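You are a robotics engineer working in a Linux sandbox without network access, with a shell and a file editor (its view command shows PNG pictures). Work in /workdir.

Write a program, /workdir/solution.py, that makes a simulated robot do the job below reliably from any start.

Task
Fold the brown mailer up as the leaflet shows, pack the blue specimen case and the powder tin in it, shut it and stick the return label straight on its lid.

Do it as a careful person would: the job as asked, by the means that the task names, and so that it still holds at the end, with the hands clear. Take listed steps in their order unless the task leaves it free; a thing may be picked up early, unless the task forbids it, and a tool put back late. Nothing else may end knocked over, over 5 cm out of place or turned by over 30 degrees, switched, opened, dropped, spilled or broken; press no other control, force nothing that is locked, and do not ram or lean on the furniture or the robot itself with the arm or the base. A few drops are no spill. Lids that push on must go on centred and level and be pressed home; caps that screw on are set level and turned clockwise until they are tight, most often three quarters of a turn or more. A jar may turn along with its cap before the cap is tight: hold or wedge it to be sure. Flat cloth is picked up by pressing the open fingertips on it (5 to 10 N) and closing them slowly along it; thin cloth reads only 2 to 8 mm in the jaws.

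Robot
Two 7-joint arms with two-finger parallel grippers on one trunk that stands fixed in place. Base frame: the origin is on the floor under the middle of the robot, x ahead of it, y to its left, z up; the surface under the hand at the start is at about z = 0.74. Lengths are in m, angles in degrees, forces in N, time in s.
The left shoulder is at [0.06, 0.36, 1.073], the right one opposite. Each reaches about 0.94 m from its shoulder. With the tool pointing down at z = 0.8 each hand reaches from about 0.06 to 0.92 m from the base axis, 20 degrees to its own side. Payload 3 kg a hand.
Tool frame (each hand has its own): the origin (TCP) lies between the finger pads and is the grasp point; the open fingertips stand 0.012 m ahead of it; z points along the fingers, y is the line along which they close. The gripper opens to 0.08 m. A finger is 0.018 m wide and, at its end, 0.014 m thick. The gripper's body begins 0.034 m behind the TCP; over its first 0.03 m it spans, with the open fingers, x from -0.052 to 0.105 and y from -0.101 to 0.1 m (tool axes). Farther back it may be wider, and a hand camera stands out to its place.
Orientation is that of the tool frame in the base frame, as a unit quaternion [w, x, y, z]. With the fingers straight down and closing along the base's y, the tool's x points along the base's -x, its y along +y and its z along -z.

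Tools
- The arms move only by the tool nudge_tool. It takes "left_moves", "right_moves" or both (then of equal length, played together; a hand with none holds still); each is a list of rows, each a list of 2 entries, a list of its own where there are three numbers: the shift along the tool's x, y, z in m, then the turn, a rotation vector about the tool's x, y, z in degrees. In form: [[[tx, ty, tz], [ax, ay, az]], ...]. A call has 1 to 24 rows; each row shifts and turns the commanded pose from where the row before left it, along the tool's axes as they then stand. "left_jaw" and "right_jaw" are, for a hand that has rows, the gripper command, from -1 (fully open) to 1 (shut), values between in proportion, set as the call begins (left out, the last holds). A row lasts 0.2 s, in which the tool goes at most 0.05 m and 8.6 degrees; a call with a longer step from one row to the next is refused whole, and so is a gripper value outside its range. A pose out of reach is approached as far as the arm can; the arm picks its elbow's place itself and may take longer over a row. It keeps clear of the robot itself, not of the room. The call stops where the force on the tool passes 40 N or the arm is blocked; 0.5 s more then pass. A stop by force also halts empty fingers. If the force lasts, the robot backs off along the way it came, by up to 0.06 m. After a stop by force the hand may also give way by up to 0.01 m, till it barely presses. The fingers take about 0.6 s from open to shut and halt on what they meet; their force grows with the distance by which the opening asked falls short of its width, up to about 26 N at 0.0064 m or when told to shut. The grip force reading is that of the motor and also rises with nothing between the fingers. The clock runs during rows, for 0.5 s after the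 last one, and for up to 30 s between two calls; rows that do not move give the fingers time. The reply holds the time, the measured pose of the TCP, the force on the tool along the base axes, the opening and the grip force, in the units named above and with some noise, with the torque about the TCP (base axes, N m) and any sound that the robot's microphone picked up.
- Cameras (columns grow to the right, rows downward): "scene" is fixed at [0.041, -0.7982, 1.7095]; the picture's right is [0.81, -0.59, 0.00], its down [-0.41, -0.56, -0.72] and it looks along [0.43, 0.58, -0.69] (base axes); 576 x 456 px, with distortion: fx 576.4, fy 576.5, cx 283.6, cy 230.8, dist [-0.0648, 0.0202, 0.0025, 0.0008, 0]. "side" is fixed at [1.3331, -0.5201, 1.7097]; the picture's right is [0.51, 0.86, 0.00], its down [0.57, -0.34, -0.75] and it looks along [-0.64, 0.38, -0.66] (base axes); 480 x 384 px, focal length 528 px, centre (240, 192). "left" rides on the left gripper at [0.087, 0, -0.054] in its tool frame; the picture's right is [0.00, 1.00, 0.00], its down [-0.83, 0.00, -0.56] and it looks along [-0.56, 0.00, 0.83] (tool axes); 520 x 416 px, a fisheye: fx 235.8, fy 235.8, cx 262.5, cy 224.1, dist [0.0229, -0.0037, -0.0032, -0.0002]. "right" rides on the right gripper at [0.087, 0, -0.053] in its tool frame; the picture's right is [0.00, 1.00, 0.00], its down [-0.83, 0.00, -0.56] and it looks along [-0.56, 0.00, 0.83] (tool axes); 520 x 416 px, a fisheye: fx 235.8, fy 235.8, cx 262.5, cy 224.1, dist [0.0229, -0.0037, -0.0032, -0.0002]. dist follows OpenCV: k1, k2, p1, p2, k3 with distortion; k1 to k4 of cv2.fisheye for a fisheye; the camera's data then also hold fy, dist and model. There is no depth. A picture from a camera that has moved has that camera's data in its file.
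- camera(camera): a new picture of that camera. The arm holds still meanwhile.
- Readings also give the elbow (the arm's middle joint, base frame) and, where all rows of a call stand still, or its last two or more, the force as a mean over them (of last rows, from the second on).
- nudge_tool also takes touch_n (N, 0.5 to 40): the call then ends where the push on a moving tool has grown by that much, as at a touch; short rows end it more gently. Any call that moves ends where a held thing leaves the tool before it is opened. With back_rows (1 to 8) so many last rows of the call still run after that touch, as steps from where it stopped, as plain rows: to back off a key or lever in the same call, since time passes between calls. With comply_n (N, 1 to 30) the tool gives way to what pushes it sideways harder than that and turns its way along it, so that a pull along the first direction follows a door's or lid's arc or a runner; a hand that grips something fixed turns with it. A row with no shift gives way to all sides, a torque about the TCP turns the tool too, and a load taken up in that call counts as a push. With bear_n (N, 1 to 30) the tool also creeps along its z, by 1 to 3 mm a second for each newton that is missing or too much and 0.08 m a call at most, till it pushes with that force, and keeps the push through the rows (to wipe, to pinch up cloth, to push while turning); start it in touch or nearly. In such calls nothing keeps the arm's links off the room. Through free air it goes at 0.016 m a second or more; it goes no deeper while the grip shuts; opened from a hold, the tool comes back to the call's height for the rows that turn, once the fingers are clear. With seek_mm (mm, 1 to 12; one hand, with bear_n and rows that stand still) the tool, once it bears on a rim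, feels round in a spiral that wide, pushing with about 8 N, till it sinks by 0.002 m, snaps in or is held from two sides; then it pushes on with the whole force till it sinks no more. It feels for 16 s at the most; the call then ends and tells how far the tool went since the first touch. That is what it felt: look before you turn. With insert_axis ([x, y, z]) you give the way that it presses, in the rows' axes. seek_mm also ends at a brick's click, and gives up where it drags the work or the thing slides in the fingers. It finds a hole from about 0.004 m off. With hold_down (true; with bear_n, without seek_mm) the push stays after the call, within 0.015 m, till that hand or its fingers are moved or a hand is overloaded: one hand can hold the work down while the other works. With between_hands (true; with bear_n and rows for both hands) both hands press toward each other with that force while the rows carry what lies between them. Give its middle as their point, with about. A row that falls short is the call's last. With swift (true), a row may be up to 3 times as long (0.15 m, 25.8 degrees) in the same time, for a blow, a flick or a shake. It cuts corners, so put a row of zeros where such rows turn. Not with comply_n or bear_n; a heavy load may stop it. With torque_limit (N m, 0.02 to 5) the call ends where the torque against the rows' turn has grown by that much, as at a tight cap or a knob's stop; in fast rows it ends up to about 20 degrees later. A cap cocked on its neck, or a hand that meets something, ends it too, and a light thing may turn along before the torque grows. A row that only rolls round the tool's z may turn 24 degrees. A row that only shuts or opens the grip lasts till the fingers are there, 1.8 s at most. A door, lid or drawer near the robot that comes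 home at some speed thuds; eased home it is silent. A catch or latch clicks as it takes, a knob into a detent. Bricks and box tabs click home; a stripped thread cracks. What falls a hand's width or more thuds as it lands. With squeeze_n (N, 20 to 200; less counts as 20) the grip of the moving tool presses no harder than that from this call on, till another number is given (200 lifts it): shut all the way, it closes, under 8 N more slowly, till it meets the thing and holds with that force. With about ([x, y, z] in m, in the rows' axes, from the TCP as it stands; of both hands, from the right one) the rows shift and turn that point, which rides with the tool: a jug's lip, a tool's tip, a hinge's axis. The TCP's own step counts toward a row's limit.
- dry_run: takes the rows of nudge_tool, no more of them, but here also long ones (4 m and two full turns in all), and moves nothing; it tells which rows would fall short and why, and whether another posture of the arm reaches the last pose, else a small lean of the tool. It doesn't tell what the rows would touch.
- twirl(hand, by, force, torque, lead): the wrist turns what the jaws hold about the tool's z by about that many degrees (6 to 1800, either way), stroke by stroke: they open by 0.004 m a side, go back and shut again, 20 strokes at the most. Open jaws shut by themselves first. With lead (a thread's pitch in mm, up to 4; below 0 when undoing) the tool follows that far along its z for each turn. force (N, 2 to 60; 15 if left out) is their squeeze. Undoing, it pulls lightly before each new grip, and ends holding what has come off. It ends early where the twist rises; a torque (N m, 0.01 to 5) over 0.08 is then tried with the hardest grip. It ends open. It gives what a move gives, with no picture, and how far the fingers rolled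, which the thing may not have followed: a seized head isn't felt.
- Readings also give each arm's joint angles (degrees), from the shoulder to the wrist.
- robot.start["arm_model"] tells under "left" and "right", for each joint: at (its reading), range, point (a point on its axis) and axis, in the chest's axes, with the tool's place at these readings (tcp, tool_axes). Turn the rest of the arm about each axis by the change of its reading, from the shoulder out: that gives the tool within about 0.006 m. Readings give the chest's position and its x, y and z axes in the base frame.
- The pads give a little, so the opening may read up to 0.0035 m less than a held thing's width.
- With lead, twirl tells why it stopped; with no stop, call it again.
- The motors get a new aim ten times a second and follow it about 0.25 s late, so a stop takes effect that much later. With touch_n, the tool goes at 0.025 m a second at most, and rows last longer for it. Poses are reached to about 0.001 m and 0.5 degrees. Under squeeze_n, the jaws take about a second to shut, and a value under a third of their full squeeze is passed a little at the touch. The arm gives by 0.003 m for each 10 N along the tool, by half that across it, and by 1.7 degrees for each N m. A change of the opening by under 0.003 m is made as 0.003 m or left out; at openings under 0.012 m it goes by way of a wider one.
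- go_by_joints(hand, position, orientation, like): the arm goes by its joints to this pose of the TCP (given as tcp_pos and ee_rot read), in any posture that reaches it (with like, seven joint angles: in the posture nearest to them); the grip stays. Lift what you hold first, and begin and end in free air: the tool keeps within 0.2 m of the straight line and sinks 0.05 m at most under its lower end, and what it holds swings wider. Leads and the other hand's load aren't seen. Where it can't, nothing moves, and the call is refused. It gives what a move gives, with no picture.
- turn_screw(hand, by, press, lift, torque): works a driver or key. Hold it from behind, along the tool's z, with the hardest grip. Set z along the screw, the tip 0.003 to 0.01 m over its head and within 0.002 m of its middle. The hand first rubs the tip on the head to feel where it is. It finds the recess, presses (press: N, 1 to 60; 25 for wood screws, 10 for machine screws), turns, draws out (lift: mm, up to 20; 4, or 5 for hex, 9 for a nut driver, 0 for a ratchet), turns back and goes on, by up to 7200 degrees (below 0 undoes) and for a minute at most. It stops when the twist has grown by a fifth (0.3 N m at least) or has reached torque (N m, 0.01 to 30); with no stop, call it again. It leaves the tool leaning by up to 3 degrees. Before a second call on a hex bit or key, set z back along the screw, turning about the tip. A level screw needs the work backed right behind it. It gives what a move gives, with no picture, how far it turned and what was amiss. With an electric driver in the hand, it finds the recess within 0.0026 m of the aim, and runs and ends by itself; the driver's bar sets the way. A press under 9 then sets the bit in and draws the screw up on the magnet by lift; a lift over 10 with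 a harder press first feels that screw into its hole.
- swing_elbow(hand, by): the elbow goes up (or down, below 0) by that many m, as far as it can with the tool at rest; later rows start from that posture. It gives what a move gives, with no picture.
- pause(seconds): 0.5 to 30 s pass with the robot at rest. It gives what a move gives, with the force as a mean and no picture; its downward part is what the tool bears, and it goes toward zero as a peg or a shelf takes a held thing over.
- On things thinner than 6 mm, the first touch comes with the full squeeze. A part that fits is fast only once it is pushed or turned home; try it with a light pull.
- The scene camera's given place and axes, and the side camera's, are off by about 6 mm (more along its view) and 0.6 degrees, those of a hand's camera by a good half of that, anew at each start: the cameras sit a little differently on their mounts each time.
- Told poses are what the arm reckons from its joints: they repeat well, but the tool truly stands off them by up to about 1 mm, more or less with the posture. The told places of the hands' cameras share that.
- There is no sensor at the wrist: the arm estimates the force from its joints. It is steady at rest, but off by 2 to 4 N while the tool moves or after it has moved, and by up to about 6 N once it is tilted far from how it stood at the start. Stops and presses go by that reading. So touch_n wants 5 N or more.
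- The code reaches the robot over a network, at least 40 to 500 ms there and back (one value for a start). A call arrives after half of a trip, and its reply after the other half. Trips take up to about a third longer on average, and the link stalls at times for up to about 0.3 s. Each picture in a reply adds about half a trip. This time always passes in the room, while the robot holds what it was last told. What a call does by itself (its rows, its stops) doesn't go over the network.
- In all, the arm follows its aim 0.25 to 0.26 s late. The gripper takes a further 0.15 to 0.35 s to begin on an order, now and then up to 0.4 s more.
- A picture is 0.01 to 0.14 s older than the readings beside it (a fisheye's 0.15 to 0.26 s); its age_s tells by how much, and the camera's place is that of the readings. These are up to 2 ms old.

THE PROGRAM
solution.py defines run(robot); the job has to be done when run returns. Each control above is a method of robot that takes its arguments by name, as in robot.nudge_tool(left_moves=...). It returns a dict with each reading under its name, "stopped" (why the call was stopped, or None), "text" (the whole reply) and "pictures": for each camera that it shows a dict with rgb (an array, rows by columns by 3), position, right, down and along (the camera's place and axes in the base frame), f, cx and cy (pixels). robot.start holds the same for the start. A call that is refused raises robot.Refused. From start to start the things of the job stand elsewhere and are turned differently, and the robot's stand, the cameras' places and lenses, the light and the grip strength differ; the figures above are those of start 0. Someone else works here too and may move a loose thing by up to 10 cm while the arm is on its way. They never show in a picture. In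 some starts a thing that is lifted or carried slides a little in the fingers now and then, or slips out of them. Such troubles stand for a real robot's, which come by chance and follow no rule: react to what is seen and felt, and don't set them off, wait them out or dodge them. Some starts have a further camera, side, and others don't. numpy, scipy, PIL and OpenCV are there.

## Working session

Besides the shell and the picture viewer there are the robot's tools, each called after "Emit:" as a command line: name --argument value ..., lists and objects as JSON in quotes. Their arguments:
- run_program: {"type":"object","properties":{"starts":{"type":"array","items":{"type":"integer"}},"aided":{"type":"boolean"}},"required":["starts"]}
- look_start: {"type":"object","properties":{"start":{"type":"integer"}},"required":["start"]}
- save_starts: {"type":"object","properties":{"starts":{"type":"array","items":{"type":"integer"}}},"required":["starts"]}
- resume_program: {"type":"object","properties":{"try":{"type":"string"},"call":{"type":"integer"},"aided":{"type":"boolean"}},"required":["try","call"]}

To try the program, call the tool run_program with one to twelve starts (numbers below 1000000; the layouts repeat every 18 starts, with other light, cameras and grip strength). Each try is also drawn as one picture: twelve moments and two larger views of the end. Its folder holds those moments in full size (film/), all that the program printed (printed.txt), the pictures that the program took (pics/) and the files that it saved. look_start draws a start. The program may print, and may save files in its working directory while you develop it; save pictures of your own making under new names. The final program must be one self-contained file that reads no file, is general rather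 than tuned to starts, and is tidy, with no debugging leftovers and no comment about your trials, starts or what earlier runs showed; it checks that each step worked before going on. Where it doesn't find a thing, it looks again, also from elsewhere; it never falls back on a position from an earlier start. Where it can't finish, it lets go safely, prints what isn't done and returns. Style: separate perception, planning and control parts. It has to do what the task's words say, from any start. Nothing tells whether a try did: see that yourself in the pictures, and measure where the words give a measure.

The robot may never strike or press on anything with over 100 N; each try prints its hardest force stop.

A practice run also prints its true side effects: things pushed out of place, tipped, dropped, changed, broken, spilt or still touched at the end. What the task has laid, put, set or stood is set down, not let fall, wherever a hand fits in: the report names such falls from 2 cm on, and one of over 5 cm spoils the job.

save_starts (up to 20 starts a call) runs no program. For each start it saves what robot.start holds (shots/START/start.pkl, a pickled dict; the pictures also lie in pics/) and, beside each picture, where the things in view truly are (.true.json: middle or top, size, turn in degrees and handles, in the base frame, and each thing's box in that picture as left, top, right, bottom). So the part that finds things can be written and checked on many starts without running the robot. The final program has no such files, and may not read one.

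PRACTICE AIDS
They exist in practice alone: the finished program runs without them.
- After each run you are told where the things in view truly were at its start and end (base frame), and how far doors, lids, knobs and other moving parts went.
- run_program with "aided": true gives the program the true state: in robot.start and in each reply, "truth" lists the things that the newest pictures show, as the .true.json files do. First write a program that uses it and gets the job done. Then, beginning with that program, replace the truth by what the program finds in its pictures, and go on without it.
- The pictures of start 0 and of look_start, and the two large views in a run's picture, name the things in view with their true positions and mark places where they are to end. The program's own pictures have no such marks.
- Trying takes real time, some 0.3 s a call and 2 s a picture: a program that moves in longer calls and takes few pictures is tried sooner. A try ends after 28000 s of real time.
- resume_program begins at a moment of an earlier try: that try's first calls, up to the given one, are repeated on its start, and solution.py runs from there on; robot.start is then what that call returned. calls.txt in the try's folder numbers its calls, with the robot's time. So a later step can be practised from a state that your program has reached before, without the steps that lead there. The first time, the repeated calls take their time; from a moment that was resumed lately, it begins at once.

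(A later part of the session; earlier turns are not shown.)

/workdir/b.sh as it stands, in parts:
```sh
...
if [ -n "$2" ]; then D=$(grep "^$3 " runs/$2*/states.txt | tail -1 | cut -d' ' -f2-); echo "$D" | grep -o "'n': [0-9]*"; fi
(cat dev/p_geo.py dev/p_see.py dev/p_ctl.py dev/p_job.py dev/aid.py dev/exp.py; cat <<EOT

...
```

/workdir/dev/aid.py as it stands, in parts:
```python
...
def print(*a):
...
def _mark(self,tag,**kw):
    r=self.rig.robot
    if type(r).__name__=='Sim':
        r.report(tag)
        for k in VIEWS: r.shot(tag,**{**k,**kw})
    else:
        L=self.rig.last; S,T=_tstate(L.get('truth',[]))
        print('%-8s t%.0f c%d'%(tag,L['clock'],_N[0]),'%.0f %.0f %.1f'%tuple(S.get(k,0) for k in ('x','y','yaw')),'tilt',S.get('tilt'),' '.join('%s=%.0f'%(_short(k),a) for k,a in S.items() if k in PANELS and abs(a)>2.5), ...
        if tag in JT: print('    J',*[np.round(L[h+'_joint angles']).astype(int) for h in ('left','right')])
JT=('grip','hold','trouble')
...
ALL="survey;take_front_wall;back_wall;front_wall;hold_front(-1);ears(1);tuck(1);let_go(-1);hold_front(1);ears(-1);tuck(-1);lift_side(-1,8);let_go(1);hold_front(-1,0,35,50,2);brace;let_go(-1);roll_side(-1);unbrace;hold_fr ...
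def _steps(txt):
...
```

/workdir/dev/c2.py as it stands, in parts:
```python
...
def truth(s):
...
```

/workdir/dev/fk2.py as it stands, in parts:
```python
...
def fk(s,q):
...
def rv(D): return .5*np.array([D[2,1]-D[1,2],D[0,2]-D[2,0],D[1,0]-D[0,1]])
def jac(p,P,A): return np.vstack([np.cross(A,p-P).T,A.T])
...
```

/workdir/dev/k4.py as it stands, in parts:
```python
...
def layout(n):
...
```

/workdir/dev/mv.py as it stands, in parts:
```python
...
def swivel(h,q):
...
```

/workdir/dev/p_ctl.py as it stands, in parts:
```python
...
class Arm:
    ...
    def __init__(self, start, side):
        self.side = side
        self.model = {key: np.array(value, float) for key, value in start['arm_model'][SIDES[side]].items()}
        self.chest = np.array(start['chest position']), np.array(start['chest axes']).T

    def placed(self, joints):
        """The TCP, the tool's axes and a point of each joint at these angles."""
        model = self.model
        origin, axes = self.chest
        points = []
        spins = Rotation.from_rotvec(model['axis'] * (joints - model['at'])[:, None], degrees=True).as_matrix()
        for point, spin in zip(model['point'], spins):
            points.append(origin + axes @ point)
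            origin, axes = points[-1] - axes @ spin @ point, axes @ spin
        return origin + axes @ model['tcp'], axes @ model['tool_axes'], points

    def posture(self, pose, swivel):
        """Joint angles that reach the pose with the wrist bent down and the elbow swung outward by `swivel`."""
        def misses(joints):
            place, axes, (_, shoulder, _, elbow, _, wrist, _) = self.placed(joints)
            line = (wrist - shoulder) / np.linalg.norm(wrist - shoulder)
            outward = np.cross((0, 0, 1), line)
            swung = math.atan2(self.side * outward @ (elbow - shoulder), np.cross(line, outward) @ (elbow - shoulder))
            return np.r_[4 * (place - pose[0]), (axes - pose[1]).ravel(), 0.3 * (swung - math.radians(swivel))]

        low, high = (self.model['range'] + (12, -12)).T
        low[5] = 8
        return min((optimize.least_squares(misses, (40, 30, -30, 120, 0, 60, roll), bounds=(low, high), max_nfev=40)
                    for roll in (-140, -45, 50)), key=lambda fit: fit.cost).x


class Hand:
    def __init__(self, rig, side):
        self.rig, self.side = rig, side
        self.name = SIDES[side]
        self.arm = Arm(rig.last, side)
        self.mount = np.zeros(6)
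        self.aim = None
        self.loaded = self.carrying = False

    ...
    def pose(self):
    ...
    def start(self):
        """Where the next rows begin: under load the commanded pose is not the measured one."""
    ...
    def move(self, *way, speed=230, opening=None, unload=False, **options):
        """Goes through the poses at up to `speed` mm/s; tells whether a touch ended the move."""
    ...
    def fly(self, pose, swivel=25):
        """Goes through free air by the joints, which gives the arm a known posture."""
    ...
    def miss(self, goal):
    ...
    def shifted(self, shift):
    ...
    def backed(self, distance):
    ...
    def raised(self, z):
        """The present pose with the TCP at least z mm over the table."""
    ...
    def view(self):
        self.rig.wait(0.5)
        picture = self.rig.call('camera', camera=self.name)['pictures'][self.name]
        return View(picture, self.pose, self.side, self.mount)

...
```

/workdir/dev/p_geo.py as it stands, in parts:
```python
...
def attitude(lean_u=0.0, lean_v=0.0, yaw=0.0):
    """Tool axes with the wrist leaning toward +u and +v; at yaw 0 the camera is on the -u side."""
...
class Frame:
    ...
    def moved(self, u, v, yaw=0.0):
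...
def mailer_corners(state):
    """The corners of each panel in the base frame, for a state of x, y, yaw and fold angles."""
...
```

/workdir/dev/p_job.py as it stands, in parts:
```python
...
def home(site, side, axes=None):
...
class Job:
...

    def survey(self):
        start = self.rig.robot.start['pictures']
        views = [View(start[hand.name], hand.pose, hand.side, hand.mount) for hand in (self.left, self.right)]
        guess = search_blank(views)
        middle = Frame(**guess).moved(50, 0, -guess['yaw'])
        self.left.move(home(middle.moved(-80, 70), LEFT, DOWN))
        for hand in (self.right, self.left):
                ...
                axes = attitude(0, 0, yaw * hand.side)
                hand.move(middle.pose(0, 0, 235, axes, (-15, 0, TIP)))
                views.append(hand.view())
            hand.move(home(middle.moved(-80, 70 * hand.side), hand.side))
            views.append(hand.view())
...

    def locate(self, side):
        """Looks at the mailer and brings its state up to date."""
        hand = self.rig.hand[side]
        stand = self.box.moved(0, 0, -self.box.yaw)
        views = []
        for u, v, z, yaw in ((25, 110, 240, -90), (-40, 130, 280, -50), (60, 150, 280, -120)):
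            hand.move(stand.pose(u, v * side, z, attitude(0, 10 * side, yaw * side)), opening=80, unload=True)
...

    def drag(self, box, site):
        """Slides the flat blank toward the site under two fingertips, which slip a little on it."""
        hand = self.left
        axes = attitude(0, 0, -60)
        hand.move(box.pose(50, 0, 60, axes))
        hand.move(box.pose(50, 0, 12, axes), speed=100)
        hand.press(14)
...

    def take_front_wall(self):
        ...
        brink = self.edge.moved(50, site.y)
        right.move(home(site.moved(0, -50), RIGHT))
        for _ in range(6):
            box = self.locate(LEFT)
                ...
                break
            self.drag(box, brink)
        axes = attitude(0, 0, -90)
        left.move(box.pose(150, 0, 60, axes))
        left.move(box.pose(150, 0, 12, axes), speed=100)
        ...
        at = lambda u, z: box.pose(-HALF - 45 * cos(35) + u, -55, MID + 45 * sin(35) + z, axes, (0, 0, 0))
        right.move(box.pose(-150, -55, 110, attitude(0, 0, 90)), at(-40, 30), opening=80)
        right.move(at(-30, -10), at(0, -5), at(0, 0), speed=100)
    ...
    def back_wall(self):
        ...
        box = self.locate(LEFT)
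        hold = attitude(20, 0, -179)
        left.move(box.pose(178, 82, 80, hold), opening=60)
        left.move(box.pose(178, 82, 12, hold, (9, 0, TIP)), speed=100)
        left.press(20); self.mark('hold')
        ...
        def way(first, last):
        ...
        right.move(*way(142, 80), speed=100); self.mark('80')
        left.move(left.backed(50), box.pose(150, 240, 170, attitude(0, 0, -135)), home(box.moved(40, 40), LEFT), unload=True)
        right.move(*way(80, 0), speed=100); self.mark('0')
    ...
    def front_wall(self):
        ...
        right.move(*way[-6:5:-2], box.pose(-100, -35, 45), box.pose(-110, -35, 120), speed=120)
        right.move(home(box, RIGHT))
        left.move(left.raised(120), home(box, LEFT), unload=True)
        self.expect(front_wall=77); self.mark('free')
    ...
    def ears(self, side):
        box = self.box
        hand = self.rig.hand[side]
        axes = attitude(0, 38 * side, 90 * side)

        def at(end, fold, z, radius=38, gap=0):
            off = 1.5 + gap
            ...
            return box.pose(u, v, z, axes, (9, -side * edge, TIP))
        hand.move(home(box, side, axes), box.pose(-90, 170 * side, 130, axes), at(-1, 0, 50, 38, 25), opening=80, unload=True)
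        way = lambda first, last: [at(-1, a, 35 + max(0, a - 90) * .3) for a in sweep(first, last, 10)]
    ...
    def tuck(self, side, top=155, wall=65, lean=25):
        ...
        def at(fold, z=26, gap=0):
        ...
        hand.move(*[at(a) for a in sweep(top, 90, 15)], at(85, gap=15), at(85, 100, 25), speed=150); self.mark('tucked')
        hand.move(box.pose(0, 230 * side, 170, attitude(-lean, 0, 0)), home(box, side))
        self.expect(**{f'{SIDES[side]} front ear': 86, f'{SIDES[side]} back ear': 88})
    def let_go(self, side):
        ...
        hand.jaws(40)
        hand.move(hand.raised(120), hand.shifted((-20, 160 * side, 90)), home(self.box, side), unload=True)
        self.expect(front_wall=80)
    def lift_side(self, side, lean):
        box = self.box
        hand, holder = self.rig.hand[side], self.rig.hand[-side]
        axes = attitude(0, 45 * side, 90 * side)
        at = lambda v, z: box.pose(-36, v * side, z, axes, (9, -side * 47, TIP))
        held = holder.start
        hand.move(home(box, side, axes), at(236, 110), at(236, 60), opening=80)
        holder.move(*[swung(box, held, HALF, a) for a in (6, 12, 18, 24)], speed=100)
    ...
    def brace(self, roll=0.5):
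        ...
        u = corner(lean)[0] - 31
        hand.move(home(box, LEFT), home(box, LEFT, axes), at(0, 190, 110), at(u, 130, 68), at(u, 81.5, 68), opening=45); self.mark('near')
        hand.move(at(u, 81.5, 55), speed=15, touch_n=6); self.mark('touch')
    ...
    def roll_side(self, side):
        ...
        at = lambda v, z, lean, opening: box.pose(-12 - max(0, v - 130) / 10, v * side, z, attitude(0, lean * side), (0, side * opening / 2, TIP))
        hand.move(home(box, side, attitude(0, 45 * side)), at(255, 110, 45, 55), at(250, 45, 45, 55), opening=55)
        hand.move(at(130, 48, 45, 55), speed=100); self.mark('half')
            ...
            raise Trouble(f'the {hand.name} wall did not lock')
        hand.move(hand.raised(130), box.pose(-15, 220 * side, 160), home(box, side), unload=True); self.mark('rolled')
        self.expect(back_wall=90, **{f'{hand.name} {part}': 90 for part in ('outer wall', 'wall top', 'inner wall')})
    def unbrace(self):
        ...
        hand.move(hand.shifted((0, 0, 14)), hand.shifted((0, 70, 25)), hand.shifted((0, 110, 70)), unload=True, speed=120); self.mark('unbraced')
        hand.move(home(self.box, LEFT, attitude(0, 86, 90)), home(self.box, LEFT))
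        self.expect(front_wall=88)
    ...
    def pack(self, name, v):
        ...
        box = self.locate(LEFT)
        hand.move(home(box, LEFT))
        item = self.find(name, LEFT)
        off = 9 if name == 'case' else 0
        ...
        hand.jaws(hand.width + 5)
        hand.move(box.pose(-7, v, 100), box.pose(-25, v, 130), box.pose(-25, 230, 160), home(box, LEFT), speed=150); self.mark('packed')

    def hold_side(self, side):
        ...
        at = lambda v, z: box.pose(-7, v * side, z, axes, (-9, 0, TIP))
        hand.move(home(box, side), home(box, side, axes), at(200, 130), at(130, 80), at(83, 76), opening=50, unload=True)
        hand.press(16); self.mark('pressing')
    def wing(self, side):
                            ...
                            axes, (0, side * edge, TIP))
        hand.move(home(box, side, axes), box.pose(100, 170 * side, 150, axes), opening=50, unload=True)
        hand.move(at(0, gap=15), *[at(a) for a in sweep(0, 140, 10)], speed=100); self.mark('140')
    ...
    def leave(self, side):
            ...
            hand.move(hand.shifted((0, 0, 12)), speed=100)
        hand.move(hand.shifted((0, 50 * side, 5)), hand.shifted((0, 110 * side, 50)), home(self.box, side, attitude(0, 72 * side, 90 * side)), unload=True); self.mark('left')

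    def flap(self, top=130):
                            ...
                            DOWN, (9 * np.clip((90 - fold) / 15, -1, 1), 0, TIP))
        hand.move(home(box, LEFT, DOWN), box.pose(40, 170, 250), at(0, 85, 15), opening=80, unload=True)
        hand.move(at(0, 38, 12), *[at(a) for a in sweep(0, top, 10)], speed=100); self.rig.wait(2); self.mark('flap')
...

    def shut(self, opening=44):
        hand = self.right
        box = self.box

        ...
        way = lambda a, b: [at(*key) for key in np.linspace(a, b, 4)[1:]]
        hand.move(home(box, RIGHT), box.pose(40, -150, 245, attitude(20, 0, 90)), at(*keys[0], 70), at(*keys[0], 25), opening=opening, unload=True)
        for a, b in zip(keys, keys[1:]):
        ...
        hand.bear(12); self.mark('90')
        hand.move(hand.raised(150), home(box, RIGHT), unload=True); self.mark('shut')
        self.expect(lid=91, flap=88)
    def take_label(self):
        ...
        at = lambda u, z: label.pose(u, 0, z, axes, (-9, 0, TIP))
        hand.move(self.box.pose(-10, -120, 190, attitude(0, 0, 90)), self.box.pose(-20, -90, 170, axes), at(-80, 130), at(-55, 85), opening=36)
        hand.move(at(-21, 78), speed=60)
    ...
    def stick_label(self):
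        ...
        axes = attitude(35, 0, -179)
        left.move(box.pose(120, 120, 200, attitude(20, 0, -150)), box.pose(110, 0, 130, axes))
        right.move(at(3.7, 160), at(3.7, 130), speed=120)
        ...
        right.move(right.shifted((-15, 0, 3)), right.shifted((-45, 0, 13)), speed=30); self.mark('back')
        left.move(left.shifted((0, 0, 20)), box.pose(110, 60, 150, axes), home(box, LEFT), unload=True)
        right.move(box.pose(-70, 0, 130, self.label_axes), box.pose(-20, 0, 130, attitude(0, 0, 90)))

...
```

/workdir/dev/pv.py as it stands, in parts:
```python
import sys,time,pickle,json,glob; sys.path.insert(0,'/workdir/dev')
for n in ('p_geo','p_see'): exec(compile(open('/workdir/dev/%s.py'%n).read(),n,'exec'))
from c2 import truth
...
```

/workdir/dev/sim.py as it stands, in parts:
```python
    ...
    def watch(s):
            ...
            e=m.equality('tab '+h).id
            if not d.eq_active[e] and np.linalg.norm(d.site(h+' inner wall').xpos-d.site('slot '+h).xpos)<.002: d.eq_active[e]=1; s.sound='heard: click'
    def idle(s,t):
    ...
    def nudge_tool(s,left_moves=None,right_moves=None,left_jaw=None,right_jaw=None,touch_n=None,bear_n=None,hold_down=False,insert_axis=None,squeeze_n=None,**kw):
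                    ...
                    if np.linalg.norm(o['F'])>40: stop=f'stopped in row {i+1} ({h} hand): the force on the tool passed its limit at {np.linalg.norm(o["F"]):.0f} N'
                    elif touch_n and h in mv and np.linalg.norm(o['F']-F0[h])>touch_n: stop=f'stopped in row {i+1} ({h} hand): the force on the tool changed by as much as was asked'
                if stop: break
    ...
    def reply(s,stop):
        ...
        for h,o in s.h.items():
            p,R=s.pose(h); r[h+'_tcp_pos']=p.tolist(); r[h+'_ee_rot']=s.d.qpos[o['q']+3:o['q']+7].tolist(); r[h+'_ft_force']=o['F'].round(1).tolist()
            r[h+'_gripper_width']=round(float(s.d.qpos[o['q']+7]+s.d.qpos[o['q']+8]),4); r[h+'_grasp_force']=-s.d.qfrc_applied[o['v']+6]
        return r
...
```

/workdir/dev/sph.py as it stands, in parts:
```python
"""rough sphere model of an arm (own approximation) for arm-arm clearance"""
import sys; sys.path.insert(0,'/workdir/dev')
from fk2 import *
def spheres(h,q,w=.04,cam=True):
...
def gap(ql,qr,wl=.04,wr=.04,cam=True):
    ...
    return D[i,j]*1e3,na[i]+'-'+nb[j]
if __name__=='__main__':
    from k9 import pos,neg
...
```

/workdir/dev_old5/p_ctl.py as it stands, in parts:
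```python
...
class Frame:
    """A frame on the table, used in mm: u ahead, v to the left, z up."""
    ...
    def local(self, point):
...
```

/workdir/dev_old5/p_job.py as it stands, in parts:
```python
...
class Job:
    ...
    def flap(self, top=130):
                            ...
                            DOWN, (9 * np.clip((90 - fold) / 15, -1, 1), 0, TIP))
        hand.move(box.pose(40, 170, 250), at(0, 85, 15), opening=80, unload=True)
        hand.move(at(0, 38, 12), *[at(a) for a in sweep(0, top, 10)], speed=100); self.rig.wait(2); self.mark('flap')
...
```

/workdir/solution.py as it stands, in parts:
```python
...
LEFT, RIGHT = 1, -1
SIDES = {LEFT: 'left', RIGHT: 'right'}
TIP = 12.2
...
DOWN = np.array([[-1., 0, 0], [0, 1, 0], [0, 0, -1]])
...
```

```bash
cd /workdir; python3 - <<'EOF'
s=open('dev/p_ctl.py').read()
s=s.replace("        low[5] = 8\n","        low[[1, 5]] = 0, 8\n").replace("(40, 30, -30, 120, 0, 60, roll)","(-40, 30, 50, 120, 0, 60, roll)")
open('dev/p_ctl.py','w').write(s)
EOF
cat > dev/ks.py <<'EOF'
"""kinematic-only stand-in: min-norm IK, clearances.  python3 dev/ks.py 'layouts' 'steps' [-v]"""
import sys,time,copy; sys.path.insert(0,'/workdir/dev')
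from sph import *
import sph,k4
from c2 import truth
def step_ik(h,q,p,R,it=3):
    s=ARM[h]; lo,hi=s.rg.T
    for _ in range(it):
        p0,R0,P,A=fk(s,q); J=jac(p0,P,A); e=np.r_[p-p0,rv(R@R0.T)]; W=np.ones(7)
        for k in range(3):
            Jw=J*W; d=np.degrees(W*(Jw.T@np.linalg.solve(Jw@Jw.T+1e-5*np.eye(6),e))); bad=((q+d>hi)|(q+d<lo))&(W>0)
            if not bad.any(): break
            W[bad]=0
        q=np.clip(q+d*min(1,25/max(abs(d).max(),1e-9)),lo,hi)
    p0,R0,_,_=fk(s,q); return q,np.linalg.norm(p-p0)*1e3+np.degrees(np.linalg.norm(rv(R@R0.T)))
def boxdist(F,lo,hi,Sp):
    L=F.local(Sp[:,:3]); d=np.maximum(np.maximum(np.array(lo)-L,L-np.array(hi)),0); return np.linalg.norm(d,axis=1)-Sp[:,3]*1e3
class Kin:
    Refused=Exception
    def __init__(s,obs=[]):
        s.q={h:ARM[h].at.copy() for h in ARM}; s.P={h:fk(ARM[h],s.q[h])[:2] for h in ARM}; s.w={h:.08 for h in ARM}; s.obs=obs; s.t=0; s.rec={}; s.job=None; s.last=None
        s.start=dict(S,**s.reply(None)); s.start['pictures']=S['pictures']
    def note(s,k,v,info=''):
        if k not in s.rec or v<s.rec[k][0]: s.rec[k]=(v,info)
    def watch(s,h,fly=False):
        q=s.q[h]; c=h[0].upper()
        g,nm=gap(s.q['left'],s.q['right'],s.w['left']/2,s.w['right']/2); s.note('gap',g,nm+('*' if fly else ''))
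        m=np.minimum(q-ARM[h].rg[:,0],ARM[h].rg[:,1]-q); s.note(c+'lim',m.min(),'j%d=%.0f'%(m.argmin()+1,q[m.argmin()]))
        p,R,P,A=fk(ARM[h],q); J=jac(p,P,A); J[:3]/=.4; s.note(c+'sv',np.linalg.svd(J,compute_uv=False)[-1]*100,'j6=%.0f'%q[5])
        Sp,nm=spheres(h,q,s.w[h]/2); nm=np.array(nm); arm=np.isin(nm,('upper','elbow','fore','bulge','wrist','l6'))
        k=np.ones(len(nm),bool) if fly else arm
        for name,F,lo,hi in s.obs:
            d=boxdist(F,lo,hi,Sp[k]); s.note(c+name,d.min(),nm[k][d.argmin()]+('*' if fly else ''))
        if s.job and s.job.state:
            C=mailer_corners(s.job.state); V=np.vstack([np.linspace(c_[::2],np.roll(c_[::2],1,0),5).reshape(-1,3) for c_ in C])
            d=(np.linalg.norm(Sp[k,None,:3]-V,axis=2).min(1)-Sp[k,3])*1e3; s.note(c+'box',d.min(),nm[k][d.argmin()]+('*' if fly else ''))
    def nudge_tool(s,left_moves=None,right_moves=None,left_jaw=None,right_jaw=None,touch_n=None,bear_n=None,insert_axis=None,**kw):
        stop=None
        for h,rows,j in (('left',left_moves,left_jaw),('right',right_moves,right_jaw)):
            if not rows: continue
            if j is not None: s.w[h]=max(.04*(1-j),.003)
            p,R=s.P[h]; gone=0
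            for i,(t,r) in enumerate(rows):
                s.t+=.2
                if not np.any(t) and not np.any(r): continue
                p=p+R@t; R=R@Rot.from_rotvec(r,degrees=True).as_matrix(); q0=s.q[h]; s.q[h],e=step_ik(h,q0,p,R); s.note(h[0].upper()+'err',-e); gone+=np.linalg.norm(t)
                s.note(h[0].upper()+'jump',-abs(s.q[h]-q0).max())
                if s.last is None or abs(s.last-np.r_[s.q['left'],s.q['right']]).max()>1.5 or i==len(rows)-1: s.watch(h); s.last=np.r_[s.q['left'],s.q['right']]
                if touch_n and gone>.007: stop='by as much as was asked'; break
            if bear_n and insert_axis is None and not np.any(rows) and p[2]<.785: p=p+R[:,2]*.005; s.q[h],e=step_ik(h,s.q[h],p,R)
            s.P[h]=p,R
        s.t+=.7; return s.reply(stop)
    def go_by_joints(s,hand,position,orientation,like):
        h=hand; w,x,y,z=orientation; p,R=np.array(position),Rot.from_quat([x,y,z,w]).as_matrix(); q1,e=step_ik(h,np.array(like),p,R,8); q0=s.q[h]; s.note(h[0].upper()+'err',-e)
        z0=min(s.P[h][0][2],p[2])
        for t in np.linspace(0,1,int(abs(q1-q0).max()/8)+2):
            s.q[h]=q0+t*(q1-q0); s.watch(h,True); s.note(h[0].upper()+'sink',(fk(ARM[h],s.q[h])[0][2]-z0)*1e3)
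        s.P[h]=p,R; s.t+=1.3+abs(q1-q0).max()/70; return s.reply(None)
    def pause(s,seconds): s.t+=seconds; return s.reply(None)
    def reply(s,stop):
        r=dict(stopped=stop,text='heard: click',clock=s.t,pictures={})
        for h in ARM:
            p,R,_,_=fk(ARM[h],s.q[h]); x,y,z,w=Rot.from_matrix(R).as_quat(); r.update({h+'_tcp_pos':p.tolist(),h+'_ee_rot':[w,x,y,z],h+'_ft_force':[0,0,0],h+'_gripper_width':s.w[h],h+'_joint angles':s.q[h].tolist()})
        return r
    LIM=dict(gap=28,lim=8,sv=6,err=-1.5,jump=-22,sink=-35,box=25,table=30,leaflet=30,feeder=25,stand=25)
    def flush(s,all=False):
        o=' '.join('%s=%.0f(%s)'%(k,v,i) if i else '%s=%.0f'%(k,v) for k,(v,i) in s.rec.items() if v<s.LIM[k.lstrip('LR')] or (all and k.lstrip('LR') in all)); s.rec={}; return o
for n in ('p_geo','p_see','p_ctl','p_job'): exec(compile(open('/workdir/dev/%s.py'%n).read(),n,'exec'))
exec(re.search(r'^ALL=.*?return out\n',open('/workdir/dev/aid.py').read(),re.S|re.M)[0])
class V: 
    def __init__(s,p=None,pose=None,side=0,m=None): s.side=side
View=V
Hand.view=lambda s:V(side=s.side)
Job.mark=Job.seen=lambda *a,**k:None
find_mailer=lambda views,guess:(dict(guess),1)
def setup(n):
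    global search_blank,fit_mailer,find_table_edge,find_thing
    box,case,tin,label,site=k4.layout(n); case=Frame(case.x,case.y,(case.yaw+90+44)%180-44); G=dict(x=box.x,y=box.y,yaw=box.yaw); e=k4.EDGE[n]
    search_blank=lambda v:dict(G); fit_mailer=lambda *a,**k:(dict(G),{},1); find_table_edge=lambda v:Frame(e,0)
    find_thing=lambda v,name,*a:dict(case=case,tin=Frame(tin.x,tin.y),label=Frame(label.x,label.y,label.yaw))[name]
    L=truth(n).get('leaflet') or [t for k,t in truth(n).items() if 'leaflet' in k][0] if any('leaflet' in k for k in truth(n)) else None
    obs=[('table',Frame(e,0),(0,-900,-40),(900,900,0)),('stand',Frame(0,0),(-300,-600,-100),(170,600,0)),('feeder',Frame(label.x,label.y,label.yaw),(-40,-60,0),(102,60,76)),
         ('leaflet',Frame(e+445,box.y,slope=25),(0,-260,0),(10,260,300))]
    r=Kin(obs); j=Job(r); r.job=j; return r,j
def run(j,r,steps,all=False,show=True):
    out=[]
    for i,s in _steps(steps):
        try: eval('j.'+s+('' if '(' in s else '()')); o=r.flush(all)
        except Trouble as e: o=r.flush(all)+' TROUBLE '+str(e)
        if o: out.append('%d %s: %s'%(i,s,o))
    return out
if __name__=='__main__':
    for n in eval(sys.argv[1]):
        r,j=setup(n); o=run(j,r,sys.argv[2],sys.argv[3].split(',') if len(sys.argv)>3 else False); print('L%d site %d %d t=%.0f'%(n,j.site.x,j.site.y,r.t)); print('\n'.join('   '+x for x in o))
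EOF
time python3 dev/ks.py '[2,11]' ':' | cut -c1-200
```

```text
L2 site 448 60 t=523
   1 take_front_wall: Rjump=-22
   2 back_wall: gap=-4(bulge-l7)
   5 ears(1): Llim=6(j4=168)
   6 tuck(1): Lerr=-327 Ljump=-70 Llim=1(j6=-32) Lsv=1(j6=-21) TROUBLE the left hand fell 160 mm short
   8 hold_front(1): Lerr=-645 Ljump=-25 Llim=1(j6=-32) TROUBLE the left hand fell 167 mm short
   10 tuck(-1): Rlim=4(j1=160)
   11 lift_side(-1,8): Rlim=4(j1=160) Lerr=-1033 Ljump=-25 Llim=1(j6=-32) TROUBLE the left hand fell 189 mm short
   12 let_go(1): Lerr=-1496 Llim=1(j6=-32) TROUBLE the left hand fell 210 mm short
   13 hold_front(-1,0,35,50,2): Rerr=-5 Rjump=-38 Rlim=0(j1=164)
   14 brace: Lerr=-1691 Llim=1(j6=-32) TROUBLE the left hand fell 138 mm short
   15 let_go(-1): Rerr=-2 Rjump=-36 Rsv=4(j6=24)
   16 roll_side(-1): Rerr=-56 Rjump=-25 TROUBLE the right hand fell 33 mm short
   17 unbrace: Lerr=-1839 Llim=1(j6=-32) TROUBLE the left hand fell 141 mm short
   18 hold_front(-1,35,60,53,2): Rerr=-19 Rjump=-57 gap=4(fing-hand)
   19 lift_side(1,0): Lerr=-1953 Ljump=-25 Llim=1(j6=-32) TROUBLE the left hand fell 219 mm short
   20 roll_side(1): Lerr=-1948 Llim=1(j6=-32) TROUBLE the left hand fell 184 mm short
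   22 pack('case',29): Lerr=-1797 Llim=1(j6=-32) TROUBLE the left hand fell 70 mm short
   23 pack('tin',-29): Lerr=-1903 Llim=1(j6=-32) TROUBLE the left hand fell 70 mm short
   24 locate(1): Lerr=-2020 Llim=1(j6=-32) TROUBLE the left hand fell 70 mm short
   25 hold_side(1): Lerr=-2216 Llim=1(j6=-32) TROUBLE the left hand fell 181 mm short
   27 leave(1): Lerr=-2219 Llim=1(j6=-32) TROUBLE the left hand fell 12 mm short
   28 flap: Lerr=-2333 Llim=1(j6=-32) TROUBLE the left hand fell 121 mm short
   29 wing(1): Lerr=-2419 Llim=1(j6=-32) TROUBLE the left hand fell 118 mm short
   30 leave(1): Lerr=-2243 Llim=1(j6=-32) TROUBLE the left hand fell 12 mm short
   31 locate(1): Lerr=-2223 Llim=1(j6=-32) TROUBLE the left hand fell 70 mm short
   32 hold_side(1): Lerr=-2252 Ljump=-25 Llim=1(j6=-32) TROUBLE the left hand fell 256 mm short
   34 shut: Rerr=-54 Rjump=-25 Rlim=2(j1=162) TROUBLE the right hand fell 26 mm short
   35 leave(1): Lerr=-2124 Llim=1(j6=-32) TROUBLE the left hand fell 12 mm short
   36 take_label: Rerr=-31 gap=25(blk-bulge) Rlim=0(j1=164)
   37 stick_label: Lerr=-2255 Llim=1(j6=-32) TROUBLE the left hand fell 131 mm short
   38 rub_label: gap=-42(hand-l6) Rlim=0(j1=164)
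L11 site 520 85 t=550
   2 back_wall: gap=10(bulge-l7)
   6 tuck(1): Lerr=-2 Ljump=-55 Lsv=4(j6=-5)
   11 lift_side(-1,8): Ljump=-27 Llim=2(j1=162)
   17 unbrace: Lsv=4(j6=55)
   18 hold_front(-1,35,60,53,2): Rerr=-19 Rjump=-24 Rsv=4(j6=29)
   20 roll_side(1): gap=-4(fore-fore) Lbox=18(l6)
   22 pack('case',29): Ljump=-25 Lsv=2(j6=42) Lbox=10(l6)
   23 pack('tin',-29): Llim=0(j1=164) Lbox=10(l6)
   34 shut: Rerr=-173 Rjump=-36 Rlim=6(j4=12) Rsv=1(j6=124) TROUBLE the right hand fell 86 mm short
   36 take_label: Rerr=-635 Rjump=-51 Rlim=6(j4=12) Rsv=3(j6=172) TROUBLE the right hand fell 368 mm short
   37 stick_label: Ljump=-23 Llim=1(j1=163) Rerr=-1381 Rjump=-25 Rlim=0(j3=-164) Rsv=4(j6=167) TROUBLE the right hand fell 584 mm short
   38 rub_label: Rerr=-2206 Rlim=6(j4=12) TROUBLE the right hand fell 448 mm short
real	0m8.182s
user	0m8.310s
sys	0m0.060s
```

```bash
cd /workdir; python3 - <<'EOF'
s=open('dev/p_job.py').read()
def rep(a,b,n=1):
    global s
    assert s.count(a)>=1,a
    assert n==0 or s.count(a)==n,(a,s.count(a))
    s=s.replace(a,b)
rep('''    def survey(self):''','''    def park(self, side, *way, **options):
        """Takes a hand out along the way to its place beside the mailer."""
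        hand = self.rig.hand[side]
        hand.move(*way, home(self.box, side, self.box.axes.T @ (way[-1] if way else hand.start)[1]), unload=True, **options)

    def ready(self, side, axes=None, swivel=25):
        """Puts a hand beside the mailer in the attitude and posture in which it is to begin."""
        hand = self.rig.hand[side]
        if hand.miss(home(self.box, side)) > 80:
            self.park(side)
        hand.fly(home(self.box, side, axes), swivel)
        return hand

    def survey(self):''')
rep('''        self.left.move(home(middle.moved(-80, 70), LEFT, DOWN))''','''        self.left.fly(home(middle.moved(-80, 70), LEFT))''')
rep('''hand.move(middle.pose(0, 0, 235, axes, (-15, 0, TIP)))''','''hand.fly(middle.pose(0, 0, 235, axes, (-15, 0, TIP)))''')
rep('''            hand.move(home(middle.moved(-80, 70 * hand.side), hand.side))''','''            hand.fly(home(middle.moved(-80, 70 * hand.side), hand.side))''')
rep('''        hand = self.rig.hand[side]
        stand = self.box.moved''','''        hand = self.ready(side)
        stand = self.box.moved''')
rep('''        right.move(home(site.moved(0, -50), RIGHT))
        for _ in range(6):''','''        for _ in range(6):''')
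rep('''        axes = attitude(0, 0, -90)
        left.move(box.pose(150, 0, 60, axes))''','''        right.fly(box.pose(-90, -200, 170, attitude(-55, 0, 90)))
        axes = attitude(0, 0, -90)
        left.move(box.pose(150, 0, 60, axes))''')
rep('''right.move(box.pose(-150, -55, 110, attitude(0, 0, 90)), at(-40, 30), opening=80)''','''right.move(at(-30, 70), at(-30, 20), opening=80)''')
rep('''        hold = attitude(20, 0, -179)
''','''        hold = attitude(20, 0, -179)
        left.fly(box.pose(150, 150, 210, hold))
''')
rep('''left.move(left.backed(50), box.pose(150, 240, 170, attitude(0, 0, -135)), home(box.moved(40, 40), LEFT), unload=True)''','''left.move(left.backed(50), box.pose(150, 240, 170, hold), box.pose(60, 290, 210, hold), unload=True)''')
rep('''        right.move(home(box, RIGHT))
        left.move(left.raised(120), home(box, LEFT), unload=True)''','''        self.park(RIGHT)
        self.park(LEFT, left.raised(120))''')
rep('''        hand = self.rig.hand[side]
        axes = attitude(0, 38 * side, 90 * side)
''','''        axes = attitude(0, 38 * side, 90 * side)
        hand = self.ready(side, axes)
''')
rep('''hand.move(home(box, side, axes), box.pose(-90, 170 * side, 130, axes)''','''hand.move(box.pose(-90, 170 * side, 130, axes)''')
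rep('''        box = self.box
        hand = self.rig.hand[side]

        def at(fold, z=26, gap=0):''','''        box = self.box
        hand = self.ready(side, attitude(-lean, 0, 0))

        def at(fold, z=26, gap=0):''')
rep('''hand.move(box.pose(0, 230 * side, 170, attitude(-lean, 0, 0)), home(box, side))''','''self.park(side, box.pose(0, 230 * side, 170, attitude(-lean, 0, 0)))''')
rep('''hand.move(hand.raised(120), hand.shifted((-20, 160 * side, 90)), home(self.box, side), unload=True)''','''self.park(side, hand.raised(120), hand.shifted((-20, 160 * side, 90)))''')
rep('''        hand, holder = self.rig.hand[side], self.rig.hand[-side]
        axes = attitude(0, 45 * side, 90 * side)
''','''        axes = attitude(0, 45 * side, 90 * side)
        hand, holder = self.ready(side, axes), self.rig.hand[-side]
''')
rep('''hand.move(home(box, side, axes), at(236, 110)''','''hand.move(at(236, 110)''')
rep('''hand.move(home(box, LEFT), home(box, LEFT, axes), at(0, 190, 110)''','''self.ready(LEFT, axes).move(at(0, 190, 110)''')
rep('''        box = self.box
        hand = self.rig.hand[side]
        at = lambda v, z, lean, opening''','''        box = self.box
        hand = self.ready(side, attitude(0, 45 * side))
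        at = lambda v, z, lean, opening''')
rep('''hand.move(home(box, side, attitude(0, 45 * side)), at(255''','''hand.move(at(255''')
rep('''hand.move(hand.raised(130), box.pose(-15, 220 * side, 160), home(box, side), unload=True)''','''self.park(side, hand.raised(130), box.pose(-15, 220 * side, 160))''')
rep('''hand.move(home(self.box, LEFT, attitude(0, 86, 90)), home(self.box, LEFT))''','''self.park(LEFT)''')
rep('''        hand.move(home(box, LEFT))
        item''','''        self.ready(LEFT, DOWN)
        item''')
rep('''box.pose(-25, 230, 160), home(box, LEFT), speed=150)''','''box.pose(-25, 230, 160), home(box, LEFT, DOWN), speed=150)''')
rep('''        hand = self.rig.hand[side]
        box = self.box
        axes = attitude(0, 86 * side, 90 * side)
''','''        box = self.box
        axes = attitude(0, 86 * side, 90 * side)
        hand = self.ready(side, axes)
''')
rep('''hand.move(home(box, side), home(box, side, axes), at(200, 130)''','''hand.move(at(200, 130)''')
rep('''        hand = self.rig.hand[side]
        box = self.box
        axes = attitude(0, 72 * side, 90 * side)
''','''        box = self.box
        axes = attitude(0, 72 * side, 90 * side)
        hand = self.ready(side, axes)
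''')
rep('''hand.move(home(box, side, axes), box.pose(100, 170 * side, 150, axes)''','''hand.move(box.pose(100, 170 * side, 150, axes)''')
rep('''hand.move(hand.shifted((0, 50 * side, 5)), hand.shifted((0, 110 * side, 50)), home(self.box, side, attitude(0, 72 * side, 90 * side)), unload=True)''','''self.park(side, hand.shifted((0, 50 * side, 5)), hand.shifted((0, 110 * side, 50)))''')
rep('''        hand = self.left
        box = self.box

        def at(fold, radius=38, gap=0):''','''        hand = self.ready(LEFT, DOWN)
        box = self.box

        def at(fold, radius=38, gap=0):''')
rep('''hand.move(home(box, LEFT, DOWN), box.pose(40, 170, 250)''','''hand.move(box.pose(40, 170, 250)''')
rep('''    def shut(self, opening=44):
        hand = self.right''','''    def shut(self, opening=44):
        hand = self.ready(RIGHT)''')
rep('''hand.move(home(box, RIGHT), box.pose(40, -150, 245''','''hand.move(box.pose(40, -150, 245''')
rep('''hand.move(hand.raised(150), home(box, RIGHT), unload=True)''','''self.park(RIGHT, hand.raised(150))''')
rep('''        hand = self.right
        feeder = self.things['label']''','''        hand = self.ready(RIGHT, DOWN)
        feeder = self.things['label']''')
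rep('''hand.move(self.box.pose(-10, -120, 190, attitude(0, 0, 90)), self.box.pose(-20, -90, 170, axes), at(-80, 130), at(-55, 85), opening=36)''','''hand.fly(at(-40, 190))
        hand.move(at(-70, 130), at(-55, 85), opening=36)''')
rep('''left.move(box.pose(120, 120, 200, attitude(20, 0, -150)), box.pose(110, 0, 130, axes))''','''left.fly(box.pose(120, 120, 200, axes))
        left.move(box.pose(110, 0, 130, axes))''')
rep('''left.move(left.shifted((0, 0, 20)), box.pose(110, 60, 150, axes), home(box, LEFT), unload=True)
        right.move(box.pose(-70, 0, 130, self.label_axes), box.pose(-20, 0, 130, attitude(0, 0, 90)))''','''self.park(LEFT, left.shifted((0, 0, 20)), box.pose(110, 60, 150, axes))
        right.move(box.pose(-70, 0, 130, self.label_axes))
        right.fly(box.pose(-20, -60, 190, attitude(0, 0, 90)))''')
open('dev/p_job.py','w').write(s)
EOF
time python3 dev/ks.py '[2,5,11,15]' ':' | cut -c1-200
```

```text
L2 site 448 60 t=672
   0 survey: Lsink=-46
   1 take_front_wall: Ljump=-25 gap=4(elbow-fore) Lsink=-126 Rerr=-66 Rlim=4(j4=170)
   2 back_wall: Ljump=-23 Lsv=4(j6=48) Lsink=-97 Rjump=-25 Rlim=5(j3=159)
   3 front_wall: Lerr=-9 gap=1(bulge-hand) Lsv=6(j6=23) Lsink=-39 Ljump=-44 Rjump=-26 Rlim=3(j3=161)
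   5 ears(1): Llim=1(j4=173) Ljump=-22
   6 tuck(1): Ljump=-44 Llim=2(j6=-31) Lsv=3(j6=-6)
   7 let_go(-1): Rlim=6(j4=168)
   8 hold_front(1): Llim=5(j4=169) Lsink=-137
   9 ears(-1): Rlim=4(j6=-29)
   10 tuck(-1): Rjump=-37
   11 lift_side(-1,8): Rlim=7(j4=167) Rsink=-115
   12 let_go(1): Ljump=-24 Llim=2(j4=172)
   13 hold_front(-1,0,35,50,2): Rjump=-29
   15 let_go(-1): Rjump=-27 Rsv=4(j6=24)
   16 roll_side(-1): Rsink=-83
   18 hold_front(-1,35,60,53,2): Rsink=-112
   19 lift_side(1,0): Llim=5(j4=169)
   20 roll_side(1): Lbox=18(l6)
   21 let_go(-1): Rlim=6(j4=168)
   22 pack('case',29): Llim=3(j7=116) Lbox=10(l6) Lsink=-127 Ljump=-26
   23 pack('tin',-29): Lsv=5(j6=31) Lbox=10(l6) Ljump=-29
   34 shut: Rjump=-24
   36 take_label: Rsv=4(j6=47) Rsink=-70
   37 stick_label: gap=17(blk-hand)Traceback (most recent call last):
  File "/workdir/dev/ks.py", line 94, in <module>
    r,j=setup(n); o=run(j,r,sys.argv[2],sys.argv[3].split(',') if len(sys.argv)>3 else False); print('L%d site %d %d t=%.0f'%(n,j.site.x,j.site.y,r.t)); print('\n'.join('   '+x for x in o))
                    ~~~^^^^^^^^^^^^^^^^^^^^^^^^^^^^^^^^^^^^^^^^^^^^^^^^^^^^^^^^^^^^^^^^^^^^^^
  File "/workdir/dev/ks.py", line 88, in run
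    try: eval('j.'+s+('' if '(' in s else '()')); o=r.flush(all)
         ~~~~^^^^^^^^^^^^^^^^^^^^^^^^^^^^^^^^^^^
  File "<string>", line 1, in <module>
  File "p_job", line 406, in stick_label
  File "p_job", line 402, in <lambda>
AttributeError: 'Job' object has no attribute 'label_axes'

real	0m11.523s
user	0m11.512s
sys	0m0.208s
```

```bash
cd /workdir; python3 - <<'EOF'
s=open('dev/p_ctl.py').read()
a=s.index('    def placed(self, joints):'); b=s.index('class Hand:')
s=s[:a]+'''    def tool_pose(self, joints):
        model = self.model
        origin, axes = self.chest
        spins = Rotation.from_rotvec(model['axis'] * (joints - model['at'])[:, None], degrees=True).as_matrix()
        for point, spin in zip(model['point'], spins):
            origin, axes = origin + axes @ (point - spin @ point), axes @ spin
        return origin + axes @ model['tcp'], axes @ model['tool_axes']

    def posture(self, pose, twist):
        """Joint angles that reach the pose with the elbow up and the upper arm twisted outward by `twist`."""
        def misses(joints):
            place, axes = self.tool_pose(joints)
            return np.r_[4 * (place - pose[0]), (axes - pose[1]).ravel(), 0.1 * math.radians(joints[2] - twist)]

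        low, high = (self.model['range'] + (8, -8)).T
        return min((optimize.least_squares(misses, (0, 10, twist, 120, 0, 60, roll), bounds=(low, high), max_nfev=40)
                    for roll in (-140, -45, 50)), key=lambda fit: fit.cost).x


'''+s[b:]
s=s.replace("        self.side = side\n        self.model","        self.model")
s=s.replace('swivel=25','twist=0').replace('pose, swivel','pose, twist')
open('dev/p_ctl.py','w').write(s)
s=open('dev/p_job.py').read()
s=s.replace('swivel=25','twist=0').replace('swivel','twist')
open('dev/p_job.py','w').write(s)
s=open('dev/ks.py').read()
s=s.replace("tin=Frame(tin.x,tin.y),label=Frame(label.x,label.y,label.yaw))[name]","tin=Frame(tin.x,tin.y),label=Frame(label.x,label.y,label.yaw))[name]")
open('dev/ks.py','w').write(s)
EOF
grep -n "label_axes" dev/p_job.py | head -3; time python3 dev/ks.py '[2,5,11,15]' ':' | cut -c1-200
```

```text
389:        self.label_axes = axes = attitude(-55, 0, 90) @ turn('y', np.clip(feeder.yaw - bearing + 24, 0, 42))
402:        at = lambda u, z: box.pose(u, 0, z, self.label_axes, (-9, 0, TIP))
415:        right.move(box.pose(-70, 0, 130, self.label_axes))
L2 site 448 60 t=668
   1 take_front_wall: Rerr=-18 Rlim=8(j4=166) Rsv=5(j6=-5) Rjump=-30
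   2 back_wall: gap=-13(bulge-l7) Rerr=-3 Rjump=-26 Rlim=5(j3=159) Rsv=4(j6=-10)
   3 front_wall: gap=28(bulge-hand) Rjump=-26 Rlim=4(j3=160)
   4 hold_front(-1): Rsink=-97
   5 ears(1): Llim=6(j4=168)
   6 tuck(1): Lerr=-5 Ljump=-49 Llim=0(j7=119) Lsv=3(j6=-5)
   8 hold_front(1): Llim=6(j4=168)
   10 tuck(-1): Rjump=-31 Rlim=0(j7=119)
   12 let_go(1): Llim=4(j4=170)
   20 roll_side(1): Lbox=18(l6)
   22 pack('case',29): Lbox=10(l6)
   23 pack('tin',-29): Lbox=10(l6)
   28 flap: Lsink=-40
   37 stick_label: gap=17(blk-hand) Lsink=-40Traceback (most recent call last):
  File "/workdir/dev/ks.py", line 94, in <module>
    r,j=setup(n); o=run(j,r,sys.argv[2],sys.argv[3].split(',') if len(sys.argv)>3 else False); print('L%d site %d %d t=%.0f'%(n,j.site.x,j.site.y,r.t)); print('\n'.join('   '+x for x in o))
                    ~~~^^^^^^^^^^^^^^^^^^^^^^^^^^^^^^^^^^^^^^^^^^^^^^^^^^^^^^^^^^^^^^^^^^^^^^
  File "/workdir/dev/ks.py", line 88, in run
    try: eval('j.'+s+('' if '(' in s else '()')); o=r.flush(all)
         ~~~~^^^^^^^^^^^^^^^^^^^^^^^^^^^^^^^^^^^
  File "<string>", line 1, in <module>
  File "p_job", line 246, in brace
KeyError: 'back wall'

real	0m7.363s
user	0m7.420s
sys	0m0.120s
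```

```bash
cd /workdir; cat > dev/k12.py <<'EOF'
import sys,time; sys.path.insert(0,'dev')
from sph import *
for n in ('p_geo','p_see','p_ctl','p_job'): exec(compile(open('dev/%s.py'%n).read(),n,'exec'))
A={s:Arm(S,s) for s in (1,-1)}
def show(side,P,tw):
    q=A[side].posture(P,tw); p,R,Pp,Ax=fk(ARM[SIDES[side]],q); J=jac(p,Pp,Ax); J[:3]/=.4
    return '%-36s sw%3.0f sv%2.0f e%.0f'%(' '.join('%4.0f'%a for a in q),swivel(SIDES[side],q),100*np.linalg.svd(J,compute_uv=False)[-1],np.linalg.norm(p-P[0])*1e3)
if __name__=='__main__':
  for site in (Frame(420,-55),Frame(420,110),Frame(520,85)):
    print(site.x,site.y)
    for tw in (-30,0,30,60):
        print('  ',tw,' | '.join(show(-1,site.pose(-88,-55,27,attitude(l,0,90),(0,0,0)),tw) for l in (-55,-30)))
EOF
python3 dev/k12.py
```

```text
420 -55
   -30   92   25  -30  155 -119   43   94   sw-13 sv32 e0 |   75   21  -30  149 -125   14   83   sw-11 sv17 e0
   0   58   21   -0  156 -120   54   88   sw  0 sv38 e0 |   43   18    0  152 -121   23   71   sw  0 sv22 e0
   30   24   24   30  158 -124   64   81   sw 13 sv36 e0 |   10   20   30  153 -119   32   64   sw 10 sv28 e0
   60  -19   51   60  161 -138   91   62   sw 49 sv31 e0 |  -24   36   60  156 -121   49   51   sw 32 sv31 e0
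420 110
   -30   99   35  -30  133  -92   36   73   sw-18 sv31 e0 |   88   31  -30  135  -73   12   45   sw-15 sv18 e0
   0   69   31    0  134 -100   51   71   sw  0 sv40 e0 |   58   28   -0  133  -86   25   49   sw  0 sv25 e0
   30   38   35   30  135 -107   65   68   sw 18 sv47 e0 |   28   32   30  133  -94   38   49   sw 16 sv32 e0
   60    6   59   60  137 -124   92   57   sw 51 sv45 e0 |   -2   51   60  134 -106   62   45   sw 44 sv45 e0
520 85
   -30   85   38  -30  128 -106   31   76   sw-19 sv29 e0 |   74   35  -30  128  -77    7   38   sw-17 sv14 e0
   0   55   33    0  129 -112   46   70   sw  0 sv38 e0 |   45   31   -0  127  -90   21   42   sw  0 sv22 e0
   30   25   37   30  131 -119   61   63   sw 18 sv45 e0 |   16   36   30  127  -99   35   40   sw 17 sv31 e0
   60   -8   63   60  134 -135   86   47   sw 54 sv47 e0 |  -12   56   60  129 -111   60   33   sw 48 sv45 e0
```

```bash
cd /workdir; python3 - <<'EOF'
s=open('dev/p_ctl.py').read()
s=s.replace("(8, -8)).T\n","(8, -8)).T\n        low[5] = 8\n")
open('dev/p_ctl.py','w').write(s)
s=open('dev/p_job.py').read()
s=s.replace("right.fly(box.pose(-90, -200, 170, attitude(-55, 0, 90)))","right.fly(box.pose(-90, -150, 150, attitude(-55, 0, 90)), 45)")
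s=s.replace("left.fly(box.pose(150, 150, 210, hold))","left.fly(box.pose(150, 150, 210, hold), 50)")
open('dev/p_job.py','w').write(s)
s=open('dev/ks.py').read()
s=s.replace("        s.t+=.7; return","        if TR: print('     ',h[0],len(rows),s.show(h))\n        s.t+=.7; return").replace("s.t+=1.3+abs","TR and print('   fly',h[0],s.show(h)); s.t+=1.3+abs").replace("class Kin:","TR=False\nclass Kin:\n    def show(s,h): return '%s @%s sw%.0f gap%.0f'%(np.round(s.q[h]).astype(int),np.round(s.job.box.local(s.P[h][0])).astype(int) if s.job.state else '',swivel(h,s.q[h]),gap(s.q['left'],s.q['right'],s.w['left']/2,s.w['right']/2)[0])")
s=s.replace("        try: eval(","        global TR; TR=i in TRACE\n        try: eval(").replace("if __name__","TRACE=eval(os.environ.get('TR','[]'))\nif __name__").replace("import sys,time","import os,sys,time")
open('dev/ks.py','w').write(s)
EOF
TR='[2,6]' python3 dev/ks.py '[2]' ':7' | cut -c1-200;  python3 dev/ks.py '[5,11,15]' ':' | cut -c1-200
```

```text
Traceback (most recent call last):
  File "/workdir/dev/ks.py", line 99, in <module>
    r,j=setup(n); o=run(j,r,sys.argv[2],sys.argv[3].split(',') if len(sys.argv)>3 else False); print('L%d site %d %d t=%.0f'%(n,j.site.x,j.site.y,r.t)); print('\n'.join('   '+x for x in o))
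                    ~~~^^^^^^^^^^^^^^^^^^^^^^^^^^^^^^^^^^^^^^^^^^^^^^^^^^^^^^^^^^^^^^^^^^^^^^
  File "/workdir/dev/ks.py", line 92, in run
    try: eval('j.'+s+('' if '(' in s else '()')); o=r.flush(all)
         ~~~~^^^^^^^^^^^^^^^^^^^^^^^^^^^^^^^^^^^
  File "<string>", line 1, in <module>
  File "p_job", line 136, in back_wall
  File "p_job", line 80, in locate
    global search_blank,fit_mailer,find_table_edge,find_thing
               ^^^^^^^^^^^^^^^^
  File "p_job", line 50, in ready
    if s.last is None or abs(s.last-np.r_[s.q['left'],s.q['right']]).max()>1.5 or i==len(rows)-1: s.watch(h); s.last=np.r_[s.q['left'],s.q['right']]
    ^^^^^^^^^^^
  File "p_job", line 44, in park
    p,R=s.P[h]; gone=0
  File "p_ctl", line 114, in move
  File "p_ctl", line 100, in play
  File "p_ctl", line 184, in call
  File "/workdir/dev/ks.py", line 54, in nudge_tool
    if TR: print('     ',h[0],len(rows),s.show(h))
                              ~~~^^^^^^
TypeError: object of type 'NoneType' has no len()
Traceback (most recent call last):
  File "/workdir/dev/ks.py", line 99, in <module>
    r,j=setup(n); o=run(j,r,sys.argv[2],sys.argv[3].split(',') if len(sys.argv)>3 else False); print('L%d site %d %d t=%.0f'%(n,j.site.x,j.site.y,r.t)); print('\n'.join('   '+x for x in o))
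                    ~~~^^^^^^^^^^^^^^^^^^^^^^^^^^^^^^^^^^^^^^^^^^^^^^^^^^^^^^^^^^^^^^^^^^^^^^
  File "/workdir/dev/ks.py", line 92, in run
    try: eval('j.'+s+('' if '(' in s else '()')); o=r.flush(all)
         ~~~~^^^^^^^^^^^^^^^^^^^^^^^^^^^^^^^^^^^
  File "<string>", line 1, in <module>
  File "p_job", line 246, in brace
KeyError: 'back wall'
```

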